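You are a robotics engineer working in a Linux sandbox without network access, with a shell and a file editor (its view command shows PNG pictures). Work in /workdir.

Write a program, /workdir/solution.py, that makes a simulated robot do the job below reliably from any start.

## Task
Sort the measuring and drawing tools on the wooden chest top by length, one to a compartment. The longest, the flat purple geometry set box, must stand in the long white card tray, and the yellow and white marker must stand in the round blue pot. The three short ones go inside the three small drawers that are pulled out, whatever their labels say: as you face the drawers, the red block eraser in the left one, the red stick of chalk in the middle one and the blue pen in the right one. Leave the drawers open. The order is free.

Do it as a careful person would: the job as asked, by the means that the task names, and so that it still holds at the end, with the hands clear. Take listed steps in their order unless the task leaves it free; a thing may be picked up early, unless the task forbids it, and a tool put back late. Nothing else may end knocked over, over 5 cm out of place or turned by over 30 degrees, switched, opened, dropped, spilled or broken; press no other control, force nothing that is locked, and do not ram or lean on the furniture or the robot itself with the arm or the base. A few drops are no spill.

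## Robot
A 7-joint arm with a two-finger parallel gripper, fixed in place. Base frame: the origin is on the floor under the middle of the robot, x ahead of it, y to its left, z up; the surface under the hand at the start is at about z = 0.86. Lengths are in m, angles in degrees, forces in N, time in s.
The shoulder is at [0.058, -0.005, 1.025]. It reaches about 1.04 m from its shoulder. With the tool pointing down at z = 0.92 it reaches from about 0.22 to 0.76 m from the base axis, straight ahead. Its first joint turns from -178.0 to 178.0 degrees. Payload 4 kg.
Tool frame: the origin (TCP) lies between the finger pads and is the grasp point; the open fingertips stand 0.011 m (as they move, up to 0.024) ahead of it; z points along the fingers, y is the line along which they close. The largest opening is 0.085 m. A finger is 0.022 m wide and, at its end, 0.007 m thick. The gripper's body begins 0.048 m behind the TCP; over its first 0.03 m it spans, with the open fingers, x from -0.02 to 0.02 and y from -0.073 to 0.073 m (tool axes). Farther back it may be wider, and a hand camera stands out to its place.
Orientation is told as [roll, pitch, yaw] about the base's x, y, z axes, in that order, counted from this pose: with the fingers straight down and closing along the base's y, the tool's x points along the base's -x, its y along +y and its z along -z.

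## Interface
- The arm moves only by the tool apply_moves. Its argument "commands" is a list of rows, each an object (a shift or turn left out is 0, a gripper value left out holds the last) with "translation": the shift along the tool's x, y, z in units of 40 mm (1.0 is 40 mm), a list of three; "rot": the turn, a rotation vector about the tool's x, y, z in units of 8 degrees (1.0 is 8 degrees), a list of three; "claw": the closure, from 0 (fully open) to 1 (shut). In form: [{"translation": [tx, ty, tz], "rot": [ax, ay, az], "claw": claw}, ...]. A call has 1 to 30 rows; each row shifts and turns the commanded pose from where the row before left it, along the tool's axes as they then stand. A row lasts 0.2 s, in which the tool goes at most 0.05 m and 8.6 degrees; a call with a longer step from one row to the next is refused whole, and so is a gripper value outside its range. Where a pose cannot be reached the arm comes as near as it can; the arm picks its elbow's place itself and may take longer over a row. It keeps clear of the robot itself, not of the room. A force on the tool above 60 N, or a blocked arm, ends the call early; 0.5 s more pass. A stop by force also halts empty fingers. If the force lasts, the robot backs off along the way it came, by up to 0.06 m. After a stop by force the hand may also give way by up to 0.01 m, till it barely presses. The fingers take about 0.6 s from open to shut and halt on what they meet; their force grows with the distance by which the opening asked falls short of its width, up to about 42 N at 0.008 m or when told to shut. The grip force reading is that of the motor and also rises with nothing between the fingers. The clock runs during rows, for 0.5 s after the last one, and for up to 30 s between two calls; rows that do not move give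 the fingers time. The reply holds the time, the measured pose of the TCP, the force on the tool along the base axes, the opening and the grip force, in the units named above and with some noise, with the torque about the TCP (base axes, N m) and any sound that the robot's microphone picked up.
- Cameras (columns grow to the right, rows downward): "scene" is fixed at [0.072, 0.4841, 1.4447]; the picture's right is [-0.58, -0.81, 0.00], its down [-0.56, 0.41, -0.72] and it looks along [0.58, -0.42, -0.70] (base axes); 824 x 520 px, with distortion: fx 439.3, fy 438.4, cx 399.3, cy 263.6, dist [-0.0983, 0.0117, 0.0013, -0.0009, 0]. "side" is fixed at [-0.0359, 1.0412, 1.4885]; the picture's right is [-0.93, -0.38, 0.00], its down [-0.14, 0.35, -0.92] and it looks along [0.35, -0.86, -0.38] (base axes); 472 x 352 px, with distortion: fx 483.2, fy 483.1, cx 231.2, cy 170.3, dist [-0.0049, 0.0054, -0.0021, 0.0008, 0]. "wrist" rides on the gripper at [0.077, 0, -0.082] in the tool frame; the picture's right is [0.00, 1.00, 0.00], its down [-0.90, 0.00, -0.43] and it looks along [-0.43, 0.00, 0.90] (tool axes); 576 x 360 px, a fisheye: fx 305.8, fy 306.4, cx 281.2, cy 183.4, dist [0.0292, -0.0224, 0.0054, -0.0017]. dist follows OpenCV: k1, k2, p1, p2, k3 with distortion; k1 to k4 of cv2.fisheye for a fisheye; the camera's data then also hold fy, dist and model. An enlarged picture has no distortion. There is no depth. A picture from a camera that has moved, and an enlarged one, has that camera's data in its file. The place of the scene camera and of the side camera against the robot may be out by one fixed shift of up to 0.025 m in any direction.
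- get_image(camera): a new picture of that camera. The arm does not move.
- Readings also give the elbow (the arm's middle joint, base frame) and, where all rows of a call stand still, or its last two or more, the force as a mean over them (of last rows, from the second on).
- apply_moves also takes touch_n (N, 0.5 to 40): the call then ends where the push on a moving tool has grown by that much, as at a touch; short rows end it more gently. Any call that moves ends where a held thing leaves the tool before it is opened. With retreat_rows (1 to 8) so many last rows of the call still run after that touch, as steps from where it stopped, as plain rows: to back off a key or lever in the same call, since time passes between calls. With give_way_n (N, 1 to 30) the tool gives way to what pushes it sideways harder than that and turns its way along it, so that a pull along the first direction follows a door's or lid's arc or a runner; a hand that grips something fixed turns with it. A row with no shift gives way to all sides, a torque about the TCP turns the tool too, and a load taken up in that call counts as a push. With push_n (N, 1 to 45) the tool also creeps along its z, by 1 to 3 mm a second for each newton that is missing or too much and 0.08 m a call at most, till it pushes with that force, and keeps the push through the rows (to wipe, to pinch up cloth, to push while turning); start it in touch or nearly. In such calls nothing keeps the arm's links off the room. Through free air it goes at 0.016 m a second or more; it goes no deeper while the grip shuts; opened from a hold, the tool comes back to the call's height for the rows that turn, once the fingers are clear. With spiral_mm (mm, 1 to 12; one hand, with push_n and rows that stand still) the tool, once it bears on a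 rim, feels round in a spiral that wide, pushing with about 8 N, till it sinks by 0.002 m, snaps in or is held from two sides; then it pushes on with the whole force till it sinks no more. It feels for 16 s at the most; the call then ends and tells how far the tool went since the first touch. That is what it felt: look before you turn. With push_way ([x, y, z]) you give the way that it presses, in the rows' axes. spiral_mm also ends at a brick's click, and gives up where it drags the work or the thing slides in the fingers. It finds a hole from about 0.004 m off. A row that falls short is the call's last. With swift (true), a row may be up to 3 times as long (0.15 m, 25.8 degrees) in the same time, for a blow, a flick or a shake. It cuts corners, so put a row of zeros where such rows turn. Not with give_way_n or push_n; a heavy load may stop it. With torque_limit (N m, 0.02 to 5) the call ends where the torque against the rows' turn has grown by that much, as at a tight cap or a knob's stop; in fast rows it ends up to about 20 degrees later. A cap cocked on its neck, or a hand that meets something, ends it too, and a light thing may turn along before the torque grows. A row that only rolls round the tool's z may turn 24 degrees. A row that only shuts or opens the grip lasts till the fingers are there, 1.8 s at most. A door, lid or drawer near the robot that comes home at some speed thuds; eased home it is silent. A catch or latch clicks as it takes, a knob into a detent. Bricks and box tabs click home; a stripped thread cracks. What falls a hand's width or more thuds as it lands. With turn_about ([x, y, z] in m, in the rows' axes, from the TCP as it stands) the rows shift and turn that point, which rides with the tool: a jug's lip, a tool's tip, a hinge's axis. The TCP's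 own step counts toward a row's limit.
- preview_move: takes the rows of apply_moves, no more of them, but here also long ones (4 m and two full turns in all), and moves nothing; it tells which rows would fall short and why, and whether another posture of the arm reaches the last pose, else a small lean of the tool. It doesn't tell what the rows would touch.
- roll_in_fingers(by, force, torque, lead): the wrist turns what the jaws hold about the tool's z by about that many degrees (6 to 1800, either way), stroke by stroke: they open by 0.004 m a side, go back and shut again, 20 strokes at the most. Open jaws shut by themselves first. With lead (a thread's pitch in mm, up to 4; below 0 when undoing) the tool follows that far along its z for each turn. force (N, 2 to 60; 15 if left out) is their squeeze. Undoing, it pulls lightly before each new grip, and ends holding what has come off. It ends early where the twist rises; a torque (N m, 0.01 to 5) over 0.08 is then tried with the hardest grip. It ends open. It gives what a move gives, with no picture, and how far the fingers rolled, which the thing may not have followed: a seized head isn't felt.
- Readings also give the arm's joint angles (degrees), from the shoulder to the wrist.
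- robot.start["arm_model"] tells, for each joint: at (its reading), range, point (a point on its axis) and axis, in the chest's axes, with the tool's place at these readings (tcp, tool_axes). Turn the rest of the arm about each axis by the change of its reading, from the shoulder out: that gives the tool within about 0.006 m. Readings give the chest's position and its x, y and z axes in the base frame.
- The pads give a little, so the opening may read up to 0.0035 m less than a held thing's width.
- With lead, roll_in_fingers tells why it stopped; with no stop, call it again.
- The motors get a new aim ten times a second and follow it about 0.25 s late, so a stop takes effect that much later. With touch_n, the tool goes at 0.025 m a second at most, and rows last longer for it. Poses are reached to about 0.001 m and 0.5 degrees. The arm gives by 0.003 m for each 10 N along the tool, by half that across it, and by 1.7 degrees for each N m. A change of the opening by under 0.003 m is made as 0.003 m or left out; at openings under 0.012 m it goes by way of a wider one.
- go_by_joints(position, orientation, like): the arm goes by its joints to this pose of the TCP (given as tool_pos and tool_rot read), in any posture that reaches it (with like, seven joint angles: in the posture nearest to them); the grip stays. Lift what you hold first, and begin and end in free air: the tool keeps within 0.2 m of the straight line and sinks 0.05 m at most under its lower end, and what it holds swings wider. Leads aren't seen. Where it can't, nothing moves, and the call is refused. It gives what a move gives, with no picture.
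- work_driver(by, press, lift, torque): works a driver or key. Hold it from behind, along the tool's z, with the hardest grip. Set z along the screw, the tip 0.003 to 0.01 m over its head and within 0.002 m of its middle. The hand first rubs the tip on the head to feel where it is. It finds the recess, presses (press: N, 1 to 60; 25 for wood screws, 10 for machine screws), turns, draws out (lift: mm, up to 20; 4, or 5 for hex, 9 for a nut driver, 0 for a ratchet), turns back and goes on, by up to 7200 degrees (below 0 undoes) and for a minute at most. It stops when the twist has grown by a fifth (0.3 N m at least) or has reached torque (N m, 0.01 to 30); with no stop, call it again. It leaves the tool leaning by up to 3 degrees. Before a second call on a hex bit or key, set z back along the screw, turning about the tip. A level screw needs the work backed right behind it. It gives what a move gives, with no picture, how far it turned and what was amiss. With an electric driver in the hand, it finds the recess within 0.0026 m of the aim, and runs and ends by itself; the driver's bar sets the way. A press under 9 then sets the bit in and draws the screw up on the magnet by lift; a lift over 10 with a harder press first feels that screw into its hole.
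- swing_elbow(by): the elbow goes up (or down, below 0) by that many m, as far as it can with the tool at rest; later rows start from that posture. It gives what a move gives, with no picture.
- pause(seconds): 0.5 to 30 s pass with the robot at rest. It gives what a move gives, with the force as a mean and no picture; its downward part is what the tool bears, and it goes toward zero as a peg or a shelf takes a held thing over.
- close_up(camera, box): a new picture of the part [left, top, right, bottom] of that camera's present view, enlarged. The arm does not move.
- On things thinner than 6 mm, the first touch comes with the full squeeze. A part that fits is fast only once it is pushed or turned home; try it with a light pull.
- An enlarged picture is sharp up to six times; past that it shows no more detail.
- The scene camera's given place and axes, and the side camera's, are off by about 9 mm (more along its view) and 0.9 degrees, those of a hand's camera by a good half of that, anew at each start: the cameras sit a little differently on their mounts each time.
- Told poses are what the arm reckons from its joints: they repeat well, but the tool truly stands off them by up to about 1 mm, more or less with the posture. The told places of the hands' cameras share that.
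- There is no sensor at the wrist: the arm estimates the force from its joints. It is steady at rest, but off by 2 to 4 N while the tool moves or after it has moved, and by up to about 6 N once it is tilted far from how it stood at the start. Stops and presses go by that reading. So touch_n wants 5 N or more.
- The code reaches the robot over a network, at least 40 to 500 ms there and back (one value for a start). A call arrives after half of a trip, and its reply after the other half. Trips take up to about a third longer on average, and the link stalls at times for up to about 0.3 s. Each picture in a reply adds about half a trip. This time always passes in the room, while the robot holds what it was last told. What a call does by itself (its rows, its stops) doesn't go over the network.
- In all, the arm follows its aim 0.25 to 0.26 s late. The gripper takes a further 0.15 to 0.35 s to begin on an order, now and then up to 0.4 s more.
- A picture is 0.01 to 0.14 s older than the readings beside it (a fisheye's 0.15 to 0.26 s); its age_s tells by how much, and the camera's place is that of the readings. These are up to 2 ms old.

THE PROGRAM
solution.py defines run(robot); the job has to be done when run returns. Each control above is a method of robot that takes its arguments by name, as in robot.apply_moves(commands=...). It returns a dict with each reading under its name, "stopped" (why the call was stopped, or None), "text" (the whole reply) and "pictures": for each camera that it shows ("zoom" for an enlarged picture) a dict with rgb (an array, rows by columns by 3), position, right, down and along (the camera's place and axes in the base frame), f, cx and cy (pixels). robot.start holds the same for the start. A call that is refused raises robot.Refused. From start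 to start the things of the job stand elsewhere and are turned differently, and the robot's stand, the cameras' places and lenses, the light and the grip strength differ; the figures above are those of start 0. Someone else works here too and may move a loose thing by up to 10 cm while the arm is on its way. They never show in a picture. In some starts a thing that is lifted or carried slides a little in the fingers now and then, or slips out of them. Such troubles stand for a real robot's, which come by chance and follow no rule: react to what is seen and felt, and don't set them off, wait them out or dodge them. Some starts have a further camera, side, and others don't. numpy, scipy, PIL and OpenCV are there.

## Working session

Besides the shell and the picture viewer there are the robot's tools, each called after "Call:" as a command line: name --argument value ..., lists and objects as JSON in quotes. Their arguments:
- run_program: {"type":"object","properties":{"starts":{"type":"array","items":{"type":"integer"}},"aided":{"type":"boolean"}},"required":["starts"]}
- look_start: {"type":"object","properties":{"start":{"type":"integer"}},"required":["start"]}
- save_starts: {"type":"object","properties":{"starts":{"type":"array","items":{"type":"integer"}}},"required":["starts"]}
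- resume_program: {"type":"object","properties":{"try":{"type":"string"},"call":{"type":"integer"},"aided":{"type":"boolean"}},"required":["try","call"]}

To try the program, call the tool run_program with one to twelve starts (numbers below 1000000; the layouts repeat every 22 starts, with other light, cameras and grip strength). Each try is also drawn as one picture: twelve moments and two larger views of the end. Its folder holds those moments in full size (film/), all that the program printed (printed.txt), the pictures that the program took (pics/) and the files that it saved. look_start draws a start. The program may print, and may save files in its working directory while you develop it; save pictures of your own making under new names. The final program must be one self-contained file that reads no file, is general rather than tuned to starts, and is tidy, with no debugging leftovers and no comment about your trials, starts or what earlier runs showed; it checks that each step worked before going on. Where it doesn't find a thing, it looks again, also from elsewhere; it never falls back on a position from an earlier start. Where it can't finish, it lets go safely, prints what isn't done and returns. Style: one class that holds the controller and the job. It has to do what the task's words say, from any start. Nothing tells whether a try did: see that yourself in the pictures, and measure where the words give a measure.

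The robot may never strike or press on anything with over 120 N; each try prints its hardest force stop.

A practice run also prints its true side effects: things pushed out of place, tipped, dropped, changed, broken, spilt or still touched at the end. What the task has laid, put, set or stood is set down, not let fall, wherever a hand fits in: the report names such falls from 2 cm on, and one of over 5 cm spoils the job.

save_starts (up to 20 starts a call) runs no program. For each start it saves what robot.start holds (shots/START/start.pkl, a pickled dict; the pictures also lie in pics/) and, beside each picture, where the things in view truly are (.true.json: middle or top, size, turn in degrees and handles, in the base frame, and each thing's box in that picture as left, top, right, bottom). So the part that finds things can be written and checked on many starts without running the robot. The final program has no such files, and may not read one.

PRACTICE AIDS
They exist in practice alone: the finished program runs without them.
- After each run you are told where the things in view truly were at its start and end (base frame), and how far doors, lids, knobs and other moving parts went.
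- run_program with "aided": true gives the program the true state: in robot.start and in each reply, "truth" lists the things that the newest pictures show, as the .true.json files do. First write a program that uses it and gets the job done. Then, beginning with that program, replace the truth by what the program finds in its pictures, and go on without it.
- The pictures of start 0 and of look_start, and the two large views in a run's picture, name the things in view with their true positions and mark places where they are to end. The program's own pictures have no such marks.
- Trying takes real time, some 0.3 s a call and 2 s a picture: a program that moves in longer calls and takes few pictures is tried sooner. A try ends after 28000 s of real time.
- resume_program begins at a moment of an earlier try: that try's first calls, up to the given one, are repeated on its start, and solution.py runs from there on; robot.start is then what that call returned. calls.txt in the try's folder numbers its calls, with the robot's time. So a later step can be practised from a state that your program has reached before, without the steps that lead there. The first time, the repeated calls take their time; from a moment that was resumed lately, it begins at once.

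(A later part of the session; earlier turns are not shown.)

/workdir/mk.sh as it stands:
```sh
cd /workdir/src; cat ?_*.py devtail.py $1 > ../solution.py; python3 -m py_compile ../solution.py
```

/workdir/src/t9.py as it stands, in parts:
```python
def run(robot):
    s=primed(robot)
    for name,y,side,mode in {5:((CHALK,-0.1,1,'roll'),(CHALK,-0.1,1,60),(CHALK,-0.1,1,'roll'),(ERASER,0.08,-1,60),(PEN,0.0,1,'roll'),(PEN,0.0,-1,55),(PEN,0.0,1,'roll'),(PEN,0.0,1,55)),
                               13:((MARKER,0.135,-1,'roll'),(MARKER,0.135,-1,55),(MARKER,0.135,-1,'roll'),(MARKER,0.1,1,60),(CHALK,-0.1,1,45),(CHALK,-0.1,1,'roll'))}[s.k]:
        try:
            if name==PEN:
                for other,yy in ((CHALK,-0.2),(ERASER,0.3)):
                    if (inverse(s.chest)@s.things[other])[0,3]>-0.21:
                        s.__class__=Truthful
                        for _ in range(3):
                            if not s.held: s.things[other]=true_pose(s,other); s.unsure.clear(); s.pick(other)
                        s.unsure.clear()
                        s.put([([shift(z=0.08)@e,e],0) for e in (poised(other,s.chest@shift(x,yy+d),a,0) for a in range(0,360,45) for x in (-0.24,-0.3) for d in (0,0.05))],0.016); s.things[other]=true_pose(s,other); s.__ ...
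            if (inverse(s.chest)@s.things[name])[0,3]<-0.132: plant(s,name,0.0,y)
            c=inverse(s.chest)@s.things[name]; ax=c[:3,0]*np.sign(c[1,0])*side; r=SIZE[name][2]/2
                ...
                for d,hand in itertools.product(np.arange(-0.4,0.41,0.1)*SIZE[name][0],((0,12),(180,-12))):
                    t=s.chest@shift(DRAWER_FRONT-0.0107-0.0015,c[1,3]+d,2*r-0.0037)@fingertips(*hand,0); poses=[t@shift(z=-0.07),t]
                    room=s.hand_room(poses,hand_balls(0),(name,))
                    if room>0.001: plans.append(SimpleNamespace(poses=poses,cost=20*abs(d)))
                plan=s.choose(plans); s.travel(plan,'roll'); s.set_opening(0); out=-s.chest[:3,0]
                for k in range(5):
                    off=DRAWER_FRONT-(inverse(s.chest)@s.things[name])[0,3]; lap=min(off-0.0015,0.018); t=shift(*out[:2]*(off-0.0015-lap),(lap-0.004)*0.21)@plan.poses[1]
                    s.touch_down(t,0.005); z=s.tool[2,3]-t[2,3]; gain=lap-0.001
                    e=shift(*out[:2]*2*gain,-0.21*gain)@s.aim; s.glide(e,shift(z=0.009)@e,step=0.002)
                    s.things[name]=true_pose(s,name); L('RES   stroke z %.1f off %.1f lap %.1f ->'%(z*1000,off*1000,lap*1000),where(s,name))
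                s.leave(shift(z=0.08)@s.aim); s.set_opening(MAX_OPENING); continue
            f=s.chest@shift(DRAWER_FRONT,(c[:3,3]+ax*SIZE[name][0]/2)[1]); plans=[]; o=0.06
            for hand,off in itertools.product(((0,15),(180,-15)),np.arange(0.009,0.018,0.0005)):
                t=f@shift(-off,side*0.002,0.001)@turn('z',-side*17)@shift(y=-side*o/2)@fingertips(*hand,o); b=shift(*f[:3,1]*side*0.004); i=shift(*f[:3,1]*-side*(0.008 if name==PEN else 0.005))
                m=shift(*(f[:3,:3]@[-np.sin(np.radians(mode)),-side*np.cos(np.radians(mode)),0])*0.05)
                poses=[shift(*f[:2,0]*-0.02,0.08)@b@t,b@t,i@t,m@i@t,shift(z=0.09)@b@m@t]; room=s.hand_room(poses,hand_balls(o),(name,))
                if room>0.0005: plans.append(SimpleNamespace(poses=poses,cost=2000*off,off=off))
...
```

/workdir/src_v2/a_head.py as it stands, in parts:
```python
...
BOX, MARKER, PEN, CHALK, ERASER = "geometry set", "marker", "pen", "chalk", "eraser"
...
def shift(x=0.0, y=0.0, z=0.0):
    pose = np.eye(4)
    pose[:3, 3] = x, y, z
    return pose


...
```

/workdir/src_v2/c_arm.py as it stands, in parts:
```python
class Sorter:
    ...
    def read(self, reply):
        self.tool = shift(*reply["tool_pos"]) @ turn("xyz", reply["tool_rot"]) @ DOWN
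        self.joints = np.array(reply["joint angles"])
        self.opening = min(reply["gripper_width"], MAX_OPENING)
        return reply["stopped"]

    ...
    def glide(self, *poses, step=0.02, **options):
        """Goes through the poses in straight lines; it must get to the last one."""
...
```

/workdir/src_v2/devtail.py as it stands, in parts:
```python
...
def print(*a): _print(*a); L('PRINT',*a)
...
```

```bash
cd /workdir && grep -h "^RES\|^plant" runs/035_start5/log.txt runs/035_start13/log.txt
```

```text
RES planted chalk ends(off wall,y) (4,-76) (8,-146)
RES   stroke z -1.0 off 6.2 lap 4.7 -> ends(off wall,y) (4,-76) (8,-146)
RES   stroke z -1.4 off 6.2 lap 4.7 -> ends(off wall,y) (4,-77) (5,-147)
RES   stroke z -0.9 off 4.8 lap 3.3 -> ends(off wall,y) (4,-77) (5,-147)
RES   stroke z -0.8 off 4.8 lap 3.3 -> ends(off wall,y) (4,-77) (5,-147)
RES   stroke z -0.9 off 4.8 lap 3.3 -> ends(off wall,y) (4,-77) (5,-147)
RES plough chalk 1 60 off 11.5 ends(off wall,y) (10,-90) (8,-160)
RES chalk RuntimeError('there is no clear way to roll')
RES planted eraser ends(off wall,y) (11,101) (11,61)
RES plough eraser -1 60 off 11.5 ends(off wall,y) (16,122) (20,82)
RES pen RuntimeError('the fingers missed the chalk')
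RES pen RuntimeError('the chalk slipped out of the fingers')
RES pen RuntimeError('the fingers missed the chalk')
RES pen RuntimeError('the fingers missed the chalk')
RES planted marker ends(off wall,y) (9,211) (9,61)
RES   stroke z 1.9 off 9.0 lap 7.5 -> ends(off wall,y) (8,212) (8,62)
RES   stroke z 1.7 off 8.3 lap 6.8 -> ends(off wall,y) (8,211) (8,61)
RES   stroke z 2.1 off 7.6 lap 6.1 -> ends(off wall,y) (8,211) (8,61)
RES   stroke z 2.0 off 7.6 lap 6.1 -> ends(off wall,y) (8,211) (8,61)
RES   stroke z 2.0 off 8.3 lap 6.8 -> ends(off wall,y) (8,211) (8,61)
RES plough marker -1 55 off 11.5 ends(off wall,y) (7,228) (12,78)
RES   stroke z 2.0 off 9.8 lap 8.3 -> ends(off wall,y) (6,227) (12,77)
RES   stroke z 2.1 off 9.0 lap 7.5 -> ends(off wall,y) (6,227) (12,77)
RES   stroke z 1.8 off 9.0 lap 7.5 -> ends(off wall,y) (6,228) (11,78)
RES   stroke z 2.0 off 8.3 lap 6.8 -> ends(off wall,y) (6,227) (12,77)
RES   stroke z 2.1 off 9.0 lap 7.5 -> ends(off wall,y) (6,227) (12,77)
RES marker RuntimeError('there is no clear way to plough')
RES planted chalk ends(off wall,y) (4,-82) (28,-148)
RES plough chalk 1 45 off 11.5 ends(off wall,y) (10,-98) (29,-165)
plant the fingers missed the chalk
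plant the fingers missed the chalk
plant the fingers missed the chalk
plant the fingers missed the chalk
RES planted chalk ends(off wall,y) (4,-87) (18,-156)
RES chalk RuntimeError('there is no clear way to roll')
```

```bash
cd /workdir && grep -n "drawer\|^@\|^RES\|tray" runs/034_start13/log.txt | cut -c1-110 | head -50
```

```text
1:@ ===== pick marker
2:@ travel take the marker cost 0.0
14:@ travel put the marker down cost 2.0
30:@ put True
32:@ travel plant cost -0.6
43:RES planted marker ends(off wall,y) (10,212) (10,62)
44:@ travel plough cost 0.0
53:RES plough marker -1 60 room 1.8 ends(off wall,y) (8,221) (10,71)
54:@ ===== pick marker
55:@ travel take the marker cost 5.5
66:      T red eraser drawer [0.43, 0.561, 0.888] None None z None inhand [-145.7   99.3   -2.9]
69:@ travel put the marker down cost 2.5
86:@ put True
88:@ travel plant cost -0.6
100:RES planted marker ends(off wall,y) (8,215) (8,65)
101:@ travel plough cost 0.0
110:RES plough marker -1 45 room 1.8 ends(off wall,y) (7,231) (10,81)
111:@ ===== pick marker
112:@ travel take the marker cost 4.7
124:@ travel put the marker down cost 3.3
140:@ put True
142:@ travel plant cost -0.6
154:RES planted marker ends(off wall,y) (8,175) (8,25)
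155:@ travel plough cost 0.0
164:RES plough marker 1 60 room 1.8 ends(off wall,y) (8,165) (8,15)
165:@ ===== pick chalk
166:@ travel take the chalk cost 0.0
178:@ travel put the chalk down cost 2.0
189:@ put True
191:@ travel plant cost 1.1
202:RES planted chalk ends(off wall,y) (5,-81) (26,-148)
203:@ travel plough cost 0.0
208:      T red pompom drawer [0.459, 0.413, 0.888] None None z None inhand [  75.5 -102.2   15.3]
213:RES plough chalk 1 70 room -1000.0 ends(off wall,y) (7,-86) (28,-153)
214:@ ===== pick chalk
215:@ travel take the chalk cost 5.7
232:@ ===== pick chalk
233:@ travel take the chalk cost 6.3
247:@ ===== pick chalk
248:@ travel take the chalk cost 6.3
266:@ ===== pick chalk
267:@ travel take the chalk cost 7.0
270:      T display tray [0.649, 0.126, 0.895] 118.0 0 z [0.86, 0.93] inhand [102.  -51.2 114.4]
272:      T display tray [0.71, 0.061, 0.895] 117.0 0 z [0.86, 0.93] inhand [ 111.2 -209.7  122.2]
288:@ travel plant cost 1.9
296:RES planted chalk ends(off wall,y) (2,-74) (19,-142)
297:@ travel plough cost 0.0
306:RES plough chalk 1 55 room -1000.0 ends(off wall,y) (4,-79) (18,-147)
```

View /workdir/runs/034_start13/film.png

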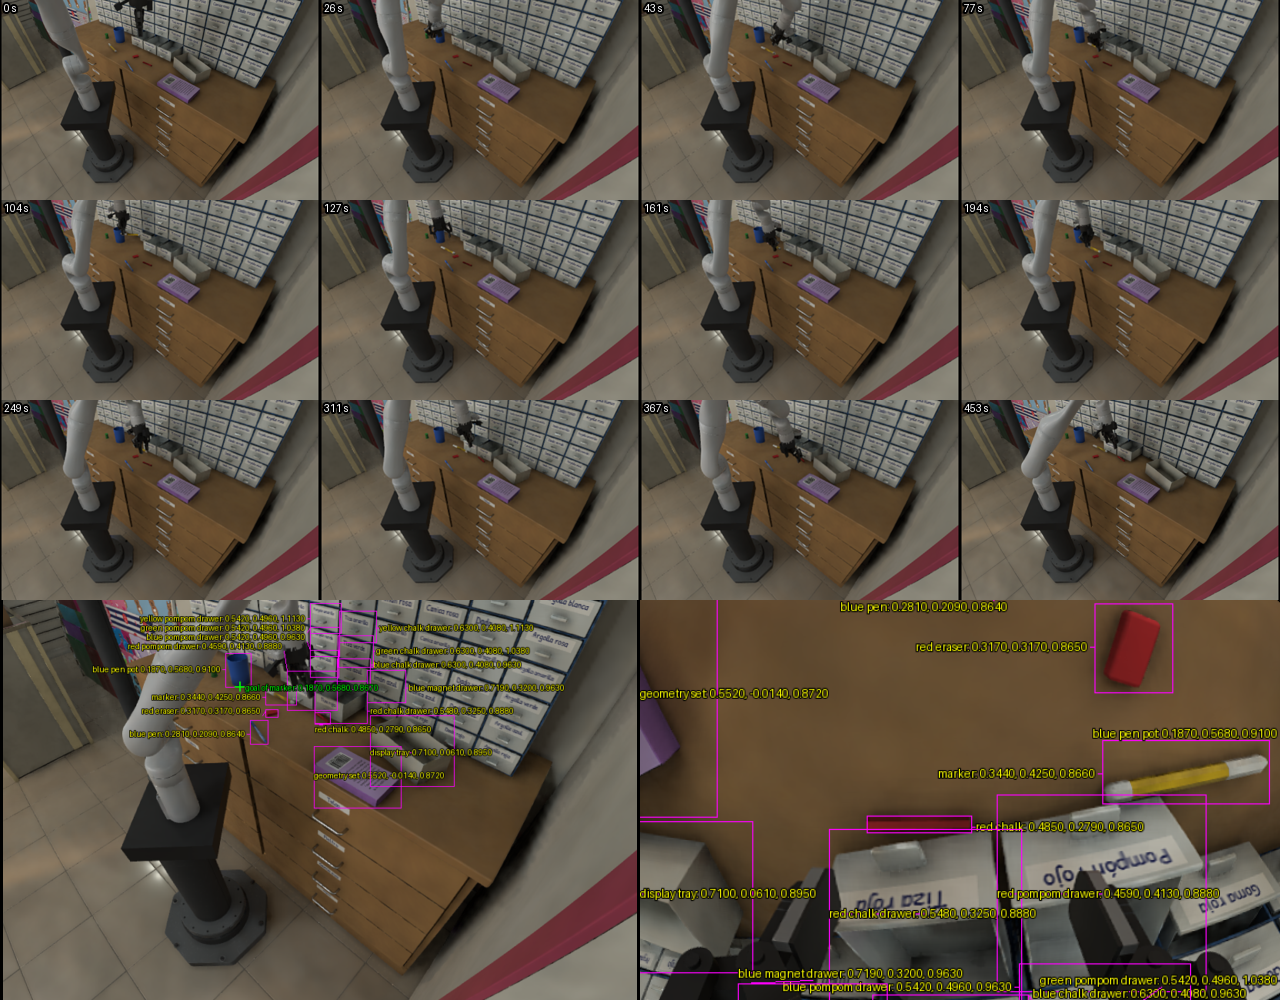

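```bash
cd /workdir && sed -n 56,68p runs/034_start13/log.txt | cut -c1-130; sed -n 266,274p runs/034_start13/log.txt | cut -c1-130
```

```text
# 36 go t87  [-147.4  139.9  114. ] w85.3 0.1 F [-1  0 -2] [ 55  27 -13  87   9  62  36] dl0  
# 37 go t91  [-127.7  205.4  104.3] w85.3 0.1 F [ 0  0 -2] [ 59  37 -18  71  11  74  88] dl1  
# 38 ap t92  [-127.9  205.1  104.7] w62.4 0.1 F [ 0  0 -2]   
# 39 get_image
# 40 ap t96  [-128.1  204.6   23. ] w62.4 0.0 F [ 0  1 -1]   
# 41 ap t98  [-127.5  204.9   19.4] w62.4 0.0 F [-1 -1  0]  stopped in row 7: the force on the tool chang 
# 42 ap t99  [-128.   204.6   24.7] w62.4 0.0 F [-1  0 -2]   
# 43 get_image
# 44 ap t101  [-128.1  204.4   25.1] w14.5 26.9 F [-1  0 -1]   
      T marker [0.314, 0.49, 0.866] 74.0 2 z [0.86, 0.873] inhand [-53.7  -0.9  19.1]
      T red eraser drawer [0.43, 0.561, 0.888] None None z None inhand [-145.7   99.3   -2.9]
# 45 ap t104  [-168.3  204.8  116.1] w14.5 27.2 F [ 0  0 -3]   
      T marker [0.285, 0.462, 0.957] 74.0 2 z [0.951, 0.964] inhand [-53.4  -0.9  19.1]
@ ===== pick chalk
@ travel take the chalk cost 7.0
# 180 go t397 cpu4 [-194.4 -165.3  101.5] w85.3 0.0 F [ 0  0 -1] [-22  17 -36 124 -50  21 -79] dl1  
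# 181 go t400  [-136.5 -217.8  143. ] w85.3 0.1 F [-2  0 -2] [-26  23 -61 122 -79 -20 -50] dl2  
      T display tray [0.649, 0.126, 0.895] 118.0 0 z [0.86, 0.93] inhand [102.  -51.2 114.4]
# 182 go t403  [-189.2 -179.7  115.2] w85.3 0.0 F [ 0  0 -3] [ -43   34  -84  123 -108  -29  -14] dl1  
      T display tray [0.71, 0.061, 0.895] 117.0 0 z [0.86, 0.93] inhand [ 111.2 -209.7  122.2]
# 183 go t405  [-190.6 -159.2   97.1] w85.3 0.0 F [-2 -1 -3] [ -41   51  -90  112 -128  -46    2] dl0  
# 184 ap t406  [-190.6 -159.3   97. ] w76.4 0.1 F [-2 -1 -3]   
```

```bash
cd /workdir && python - <<'E'
p='/workdir/src/t9.py'; s=open(p).read()
a=s.index('{5:(('); b=s.index('[s.k]')
s=s[:a]+"{5:((PEN,0.0,1,'roll'),(PEN,0.0,1,'roll'),(MARKER,0.17,-1,'roll')),13:((MARKER,0.135,-1,'roll'),(CHALK,-0.08,1,'roll'),(CHALK,-0.08,1,'roll'))}"+s[b:]
s=s.replace("if name==PEN:\n                for other,yy in ((CHALK,-0.2),(ERASER,0.3)):","if name==PEN:\n                for other,yy in ((ERASER,0.36),):")
s=s.replace("e=shift(*out[:2]*2*gain,-0.21*gain)@s.aim; s.glide(e,shift(z=0.009)@e,step=0.002)","a=shift(z=-0.002)@s.aim; e=shift(*out[:2]*2*gain,-0.21*gain)@a; s.glide(a,e,shift(z=0.009)@e,step=0.002)")
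open(p,'w').write(s)
E
sh mk.sh "/tmp/lay.py plant.py t9.py"
```

```text
(no output)
```

Call:
run_program --starts '[5,13]' --aided true

```text
start 5: the program ran to its end; ended at 392 s after 178 calls; force stops 0; side effects: none; picture: runs/036_start5/film.png
truly, at the start (base frame, m): geometry set middle [0.587, -0.049, 0.872], turned 45.0 degrees; display tray middle [0.699, 0.108, 0.895], turned -50.0 degrees; red chalk middle [0.448, 0.178, 0.865], turned 44.0 degrees; red pompom drawer top [0.508, 0.392, 0.871], turned -45.0 degrees; red eraser middle [0.329, 0.343, 0.865], turned 32.0 degrees; red eraser drawer top [0.42, 0.48, 0.871], turned -45.0 degrees; marker middle [0.206, 0.385, 0.866], turned 31.0 degrees; blue pen pot middle [0.165, 0.56, 0.91], turned -52.0 degrees; blue pen middle [0.313, 0.245, 0.864], turned 28.0 degrees; red chalk drawer top [0.597, 0.304, 0.871], turned -45.0 degrees; pink pompom drawer middle [0.577, 0.461, 1.188], slid to 0.0 (shut 0.0, open 0.12); pink chalk drawer middle [0.666, 0.373, 1.188], slid to 0.0 (shut 0.0, open 0.12); white pompom drawer middle [0.577, 0.461, 1.263], slid to 0.0 (shut 0.0, open 0.12); yellow pompom drawer middle [0.577, 0.461, 1.113], slid to 0.0 (shut 0.0, open 0.12); white chalk drawer middle [0.666, 0.373, 1.263], slid to 0.0 (shut 0.0, open 0.12); yellow chalk drawer middle [0.666, 0.373, 1.113], slid to 0.0 (shut 0.0, open 0.12)
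truly, at the end (base frame, m): geometry set middle [0.587, -0.049, 0.872], turned 45.0 degrees; display tray middle [0.699, 0.108, 0.895], turned -50.0 degrees; red chalk middle [0.448, 0.178, 0.865], turned 44.0 degrees; red pompom drawer top [0.509, 0.393, 0.871], turned -45.0 degrees; red eraser middle [0.067, 0.46, 0.865], turned 90.0 degrees; red eraser drawer top [0.421, 0.481, 0.871], turned -45.0 degrees; marker middle [0.286, 0.412, 0.866], turned -135.0 degrees; blue pen pot middle [0.165, 0.56, 0.91], turned -52.0 degrees; blue pen middle [0.395, 0.277, 0.864], turned 45.0 degrees; red chalk drawer top [0.597, 0.304, 0.871], turned -45.0 degrees; red eraser drawer middle [0.405, 0.465, 0.888], slid to 0.119 (shut 0.0, open 0.12); red pompom drawer middle [0.493, 0.377, 0.888], slid to 0.1193 (shut 0.0, open 0.12); blue eraser drawer middle [0.489, 0.549, 0.963], slid to 0.0 (shut 0.0, open 0.12); green eraser drawer middle [0.489, 0.549, 1.038], slid to 0.0 (shut 0.0, open 0.12); blue peg drawer middle [0.401, 0.638, 0.963], slid to 0.0 (shut 0.0, open 0.12); green peg drawer middle [0.401, 0.638, 1.038], slid to 0.0 (shut 0.0, open 0.12)
truly, parts that move: pink pompom drawer slides from 0 (shut) to 120 (open) mm: 0 at the start, 0 to 0 on the way, 0 at the end; pink chalk drawer slides from 0 (shut) to 120 (open) mm: 0 at the start, 0 to 0 on the way, 0 at the end; white pompom drawer slides from 0 (shut) to 120 (open) mm: 0 at the start, 0 to 0 on the way, 0 at the end; yellow pompom drawer slides from 0 (shut) to 120 (open) mm: 0 at the start, 0 to 0 on the way, 0 at the end; white chalk drawer slides from 0 (shut) to 120 (open) mm: 0 at the start, 0 to 0 on the way, 0 at the end; yellow chalk drawer slides from 0 (shut) to 120 (open) mm: 0 at the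 start, 0 to 0 on the way, 0 at the end; red pompom drawer slides from 0 (shut) to 120 (open) mm: 120 at the start, 119.3 to 120 on the way, 119.3 at the end; red eraser drawer slides from 0 (shut) to 120 (open) mm: 120 at the start, 119 to 120 on the way, 119 at the end

start 13: the program ran to its end; ended at 341 s after 160 calls; force stops 0; side effects: none; picture: runs/036_start13/film.png
truly, at the start (base frame, m): geometry set middle [0.552, -0.014, 0.872], turned 45.0 degrees; display tray middle [0.648, 0.128, 0.895], turned 118.0 degrees; red chalk middle [0.393, 0.224, 0.865], turned 50.0 degrees; red pompom drawer top [0.473, 0.427, 0.871], turned -45.0 degrees; red eraser middle [0.317, 0.317, 0.865], turned -68.0 degrees; red eraser drawer top [0.385, 0.516, 0.871], turned -45.0 degrees; marker middle [0.14, 0.454, 0.866], turned 30.0 degrees; blue pen pot middle [0.187, 0.568, 0.91], turned -40.0 degrees; blue pen middle [0.281, 0.209, 0.864], turned 25.0 degrees; red chalk drawer top [0.561, 0.339, 0.871], turned -45.0 degrees; red chalk drawer middle [0.546, 0.323, 0.888], slid to 0.12 (shut 0.0, open 0.12); pink magnet drawer middle [0.719, 0.32, 1.188], slid to 0.0 (shut 0.0, open 0.12); yellow magnet drawer middle [0.719, 0.32, 1.113], slid to 0.0 (shut 0.0, open 0.12); pink chalk drawer middle [0.63, 0.408, 1.188], slid to 0.0 (shut 0.0, open 0.12); yellow chalk drawer middle [0.63, 0.408, 1.113], slid to 0.0 (shut 0.0, open 0.12)
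truly, at the end (base frame, m): geometry set middle [0.552, -0.014, 0.872], turned 45.0 degrees; display tray middle [0.648, 0.128, 0.895], turned 118.0 degrees; red chalk middle [0.451, 0.292, 0.865], turned -135.0 degrees; red eraser middle [0.317, 0.317, 0.865], turned -68.0 degrees; marker middle [0.284, 0.432, 0.866], turned 44.0 degrees; blue pen pot middle [0.187, 0.568, 0.91], turned -40.0 degrees; blue pen middle [0.281, 0.209, 0.864], turned 25.0 degrees; red chalk drawer middle [0.546, 0.323, 0.888], slid to 0.12 (shut 0.0, open 0.12); red pompom drawer middle [0.457, 0.412, 0.888], slid to 0.12 (shut 0.0, open 0.12); blue chalk drawer middle [0.63, 0.408, 0.963], slid to 0.0 (shut 0.0, open 0.12); green chalk drawer middle [0.63, 0.408, 1.038], slid to 0.0 (shut 0.0, open 0.12); blue pompom drawer middle [0.542, 0.496, 0.963], slid to 0.0 (shut 0.0, open 0.12); red eraser drawer middle [0.369, 0.5, 0.888], slid to 0.1199 (shut 0.0, open 0.12); green pompom drawer middle [0.542, 0.496, 1.038], slid to 0.0 (shut 0.0, open 0.12); yellow chalk drawer middle [0.63, 0.408, 1.113], slid to 0.0 (shut 0.0, open 0.12); yellow pompom drawer middle [0.542, 0.496, 1.113], slid to 0.0 (shut 0.0, open 0.12)
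truly, parts that move: red chalk drawer slides from 0 (shut) to 120 (open) mm: 120 at the start, 120 to 120 on the way, 120 at the end; pink magnet drawer slides from 0 (shut) to 120 (open) mm: 0 at the start, 0 to 0 on the way, 0 at the end; yellow magnet drawer slides from 0 (shut) to 120 (open) mm: 0 at the start, 0 to 0 on the way, 0 at the end; pink chalk drawer slides from 0 (shut) to 120 (open) mm: 0 at the start, 0 to 0 on the way, 0 at the end; yellow chalk drawer slides from 0 (shut) to 120 (open) mm: 0 at the start, 0 to 0 on the way, 0 at the end; red pompom drawer slides from 0 (shut) to 120 (open) mm: 120 at the start, 120 to 120 on the way, 120 at the end; red eraser drawer slides from 0 (shut) to 120 (open) mm: 120 at the start, 119.9 to 120 on the way, 119.9 at the end; yellow pompom drawer slides from 0 (shut) to 120 (open) mm: 0 at the start, 0 to 0 on the way, 0 at the end
```

```bash
cd /workdir && grep -h "^RES\|^plant" runs/036_start5/log.txt runs/036_start13/log.txt | sed 's/ends(off wall,y)//'
```

```text
RES planted pen  (6,69) (6,-71)
RES   stroke z -0.2 off 6.2 lap 4.7 ->  (5,69) (5,-71)
RES   stroke z 0.0 off 4.8 lap 3.3 ->  (9,69) (9,-71)
RES   stroke z 0.1 off 9.0 lap 7.5 ->  (13,-71) (13,69)
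RES   stroke z 0.0 off 13.3 lap 11.8 ->  (22,-71) (22,69)
RES   stroke z 0.0 off 21.8 lap 18.0 ->  (40,-71) (42,69)
plant the fingers missed the pen
RES planted pen  (15,-71) (13,69)
RES   stroke z 0.1 off 14.0 lap 12.5 ->  (21,69) (24,-71)
RES   stroke z 0.0 off 22.5 lap 18.0 ->  (36,-71) (34,69)
RES   stroke z 0.0 off 35.2 lap 18.0 ->  (53,69) (53,-71)
RES   stroke z 0.0 off 52.9 lap 18.0 ->  (68,-71) (68,69)
RES   stroke z -0.1 off 67.7 lap 18.0 ->  (76,69) (76,-71)
RES planted marker  (7,245) (7,95)
RES   stroke z 1.3 off 6.9 lap 5.4 ->  (14,245) (14,95)
RES   stroke z 1.0 off 14.0 lap 12.5 ->  (19,95) (19,245)
RES   stroke z 1.2 off 18.9 lap 17.4 ->  (32,95) (32,245)
RES   stroke z 0.9 off 31.7 lap 18.0 ->  (46,245) (46,95)
RES   stroke z 0.8 off 45.8 lap 18.0 ->  (58,96) (58,246)
plant moved
RES planted marker  (8,212) (8,62)
RES   stroke z 2.3 off 8.3 lap 6.8 ->  (8,212) (8,62)
RES   stroke z 2.1 off 8.3 lap 6.8 ->  (15,212) (15,62)
RES   stroke z 1.9 off 15.4 lap 13.9 ->  (30,62) (30,212)
RES   stroke z 2.0 off 29.6 lap 18.0 ->  (41,212) (41,62)
RES   stroke z 2.0 off 40.9 lap 18.0 ->  (44,212) (46,62)
RES planted chalk  (8,-46) (8,-116)
RES   stroke z 0.1 off 7.6 lap 6.1 ->  (7,-46) (6,-116)
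RES   stroke z 0.4 off 6.2 lap 4.7 ->  (11,-116) (11,-46)
RES   stroke z 0.5 off 11.2 lap 9.7 ->  (21,-116) (21,-46)
RES   stroke z 0.6 off 21.1 lap 18.0 ->  (28,-46) (29,-116)
RES   stroke z 0.1 off 28.1 lap 18.0 ->  (28,-115) (27,-45)
RES planted chalk  (8,-115) (8,-45)
RES   stroke z 0.4 off 7.6 lap 6.1 ->  (13,-115) (13,-45)
RES   stroke z 0.2 off 13.3 lap 11.8 ->  (17,-45) (18,-115)
RES   stroke z 0.4 off 17.5 lap 16.0 ->  (19,-45) (19,-115)
RES   stroke z 0.5 off 18.9 lap 17.4 ->  (25,-115) (24,-45)
RES   stroke z 0.3 off 24.6 lap 18.0 ->  (26,-115) (26,-45)
```

```bash
cd /workdir && ls runs/*/log.txt | wc -l; grep -c "T red [a-z]* drawer" runs/*/log.txt | grep -v ":0"; python - <<'E'
import glob,re,collections
rows=[]
for f in sorted(glob.glob('/workdir/runs/0[0-3]*/log.txt')):
    if int(f.split('/')[3][:3])<12: continue
    L=open(f).read().split('\n')
    for i,l in enumerate(L):
        m=re.match(r'@ travel take the (\w+) cost ([\d.]+)',l)
        if m and float(m[2])>2:
            j=i+1
            while j<len(L) and not L[j].startswith(('@ travel','@ =====','@ locate')): j+=1
            seg='\n'.join(L[i:j]); w=re.findall(r'ap .*? w([\d.]+)',seg)
            res='MISS' if 'missed' in seg else 'slip' if 'slipped' in seg else 'short' if 'fell short' in seg else 'moved' if 'not where' in seg else 'ok'
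            rows.append((m[1],float(m[2]),w[0] if w else '',res,f.split('/')[3][:3]))
for n in ('chalk','eraser','pen','marker'): print(n,' '.join('%.1f/%s/%s'%(c,w[:2],r) for k,c,w,r,_ in sorted(rows) if k==n))
E
```

```text
79
runs/034_start13/log.txt:2
runs/035_start5/log.txt:1
chalk 2.8/85/ok 2.8/85/ok 3.5/44/slip 4.6/85/ok 4.9/85/MISS 5.1/85/MISS 5.5/85/MISS 5.6/85/MISS 5.6/85/MISS 5.6/85/MISS 5.6/85/MISS 5.6/85/ok 5.7/85/MISS 5.7/85/MISS 5.7/85/slip 5.7/85/MISS 5.9/85/MISS 6.3/76/MISS 6.3/85/MISS 6.6/85/MISS 7.0/76/MISS
eraser 2.4/73/ok 2.4/74/moved 2.4/74/ok 2.5/44/ok 2.5/73/ok 2.5/74/ok 2.7/62/ok 2.7/74/ok 3.2/34/ok 3.9/61/moved 4.3/61/ok 4.4/61/moved 4.4/62/ok 4.7/61/ok 4.7/61/ok 5.0/62/ok
pen 3.5/74/MISS
marker 4.7/47/ok 5.3/47/moved 5.5/62/ok
```

```bash
cd /workdir && cp final_v2.py solution.py && diff src_v2/e_job.py src/e_job.py; for f in a_head b_vision c_arm d_look; do cmp src_v2/$f.py src/$f.py; done; ls runs | tail -3; nproc; grep -n "^def " src/b_vision.py
```

```text
19c19
<         """Whether the thing gets no tighter against anything in these moves than it is now."""
---
>         """Whether the thing runs into nothing in these moves; it may slide along what it touches now."""
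21,22c21,26
<         return (self.hand_room([pose, *moves @ pose], body, (name,))
<                 > min(0.003, self.hand_room([pose], body, (name,)) - 0.003))
---
>         centres = carry_balls(subdivide([pose, *moves @ pose], 0.006, 4), body)
>         for solids in (self.floors(), self.walls((name,))):
>             room = clearance(centres[:, :, None], body[:, 3:], solids)
>             if (room < np.minimum(room[0] - 0.002, np.clip(room[0].min() - 0.003, -0.003, 0.003))).any():
>                 return False
>         return True
035_start5
036_start13
036_start5
2
4:def hue_saturation_value(rgb):
9:def white_balance(rgb):
18:def colour_masks(rgb):
31:def make_view(picture, gains):
50:def project(view, points):
55:def sample(view, image, points):
61:def on_plane(view, pixels, frame, axis, level):
69:def pixels_of(mask, most=None):
74:def nudged(pose, change):
81:def share(mask, size):
86:def frame_pixels(view, most):
92:def rough_wall(views):
110:def outline(view, points):
116:def off_grid(values, pitch):
120:def fit_wall(views, wall):
152:def open_drawers(views, wall):
171:def hull_points(name):
181:def own_mask(name, view):
198:def running_sum(image):
203:def sum_inside(polygon, sums):
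218:def support(name, view, points):
226:def by_support(name, views, poses):
232:def stencil(view, points, grow=0):
242:def likeness(name, view, points):
253:def fit_pose(name, views, posed, steps, stiffness=0.0):
268:def fit_level(name, views, pose, stiffness=0.0):
275:def blobs(mask, least):
282:def is_absent(name, view, pose):
295:def spills(name, view, pose):
302:def sightings(name, view):
311:def triangulate(name, views):
320:def fit_freely(name, views, pose):
325:def barcode_down(views, pose):
```

```bash
cd /workdir && python - <<'E'
import glob,re
for f in sorted(glob.glob('/workdir/runs/0[0-3]*/log.txt')):
    if int(f.split('/')[3][:3])<12: continue
    L=open(f).read().split('\n')
    for i,l in enumerate(L):
        m=re.match(r'@ travel take the (chalk|pen) cost ([\d.]+)',l)
        if m and float(m[2])>2.5:
            j=i+1
            while j<len(L) and not L[j].startswith(('@ travel','@ =====','@ locate')): j+=1
            seg='\n'.join(L[i:j]); w=re.findall(r'# (\d+) ap .*? w([\d.]+) ([\d.-]+)',seg)
            print(f.split('/')[3],m[1],m[2],'MISS' if 'missed' in seg else 'slip' if 'slipped' in seg else 'ok',[x for x in w if abs(float(x[1])-float(w[0][1]))>2][:2],re.findall(r'T (?:red chalk|blue pen) \[.*inhand (.*)',seg)[:1])
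E
```

```text
015_start14 chalk 2.8 ok [('69', '69.9', '21.5'), ('70', '69.9', '21.0')] ['[ 1.8 -0.6 12.9]']
018_start44 chalk 3.5 slip [('124', '10.3', '11.1'), ('125', '3.4', '0.0')] ['[22.2  0.5 77.6]']
018_start58 chalk 2.8 ok [('122', '69.9', '16.6'), ('123', '69.9', '16.2')] ['[-0.2 -0.  11.5]']
034_start13 chalk 5.7 MISS [('148', '65.1', '0.3')] ['[-3.3  1.1 23.4]']
034_start13 chalk 6.3 MISS [('160', '65.5', '0.8')] []
034_start13 chalk 6.3 MISS [('175', '4.8', '1.2'), ('178', '85.3', '0.2')] ['[-16.6  24.8  38.2]']
034_start13 chalk 7.0 MISS [('190', '4.8', '0.1'), ('193', '85.3', '0.1')] ['[-19.   25.   38.3]']
034_start5 chalk 5.6 ok [('41', '69.1', '16.8'), ('42', '69.1', '16.9')] ['[-3.3 -0.9 20.3]']
034_start5 chalk 5.6 MISS [('120', '63.2', '0.2')] ['[-4.3  3.2 22.8]']
034_start5 chalk 5.6 MISS [('131', '65.2', '0.4')] []
034_start5 chalk 5.6 MISS [('142', '65.2', '0.1')] []
034_start5 chalk 5.6 MISS [('153', '65.2', '0.3')] []
035_start13 chalk 4.9 MISS [('127', '65.1', '0.3')] ['[-3.2  1.7 22.9]']
035_start13 chalk 5.5 MISS [('139', '65.1', '0.0')] ['[-3.   1.6 22.8]']
035_start13 chalk 5.9 MISS [('151', '65.1', '0.1')] ['[-3.3  1.4 22.8]']
035_start13 chalk 6.6 MISS [('163', '66.4', '2.5')] []
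035_start5 chalk 5.1 MISS [('99', '63.2', '0.1')] ['[-4.9  2.8 23.1]']
035_start5 chalk 5.7 slip [('111', '68.4', '12.2'), ('112', '63.2', '0.1')] ['[-7.4  3.3 22.8]']
035_start5 chalk 5.7 MISS [('123', '65.2', '0.0')] []
035_start5 chalk 5.7 MISS [('135', '65.2', '0.0')] []
036_start13 chalk 4.6 ok [('120', '69.9', '12.3'), ('121', '69.9', '12.4')] ['[-5.  -0.2 17.1]']
036_start5 pen 3.5 MISS [('75', '0.0', '13.9'), ('78', '84.8', '0.0')] ['[ 6.5  4.1 30.7]']
```

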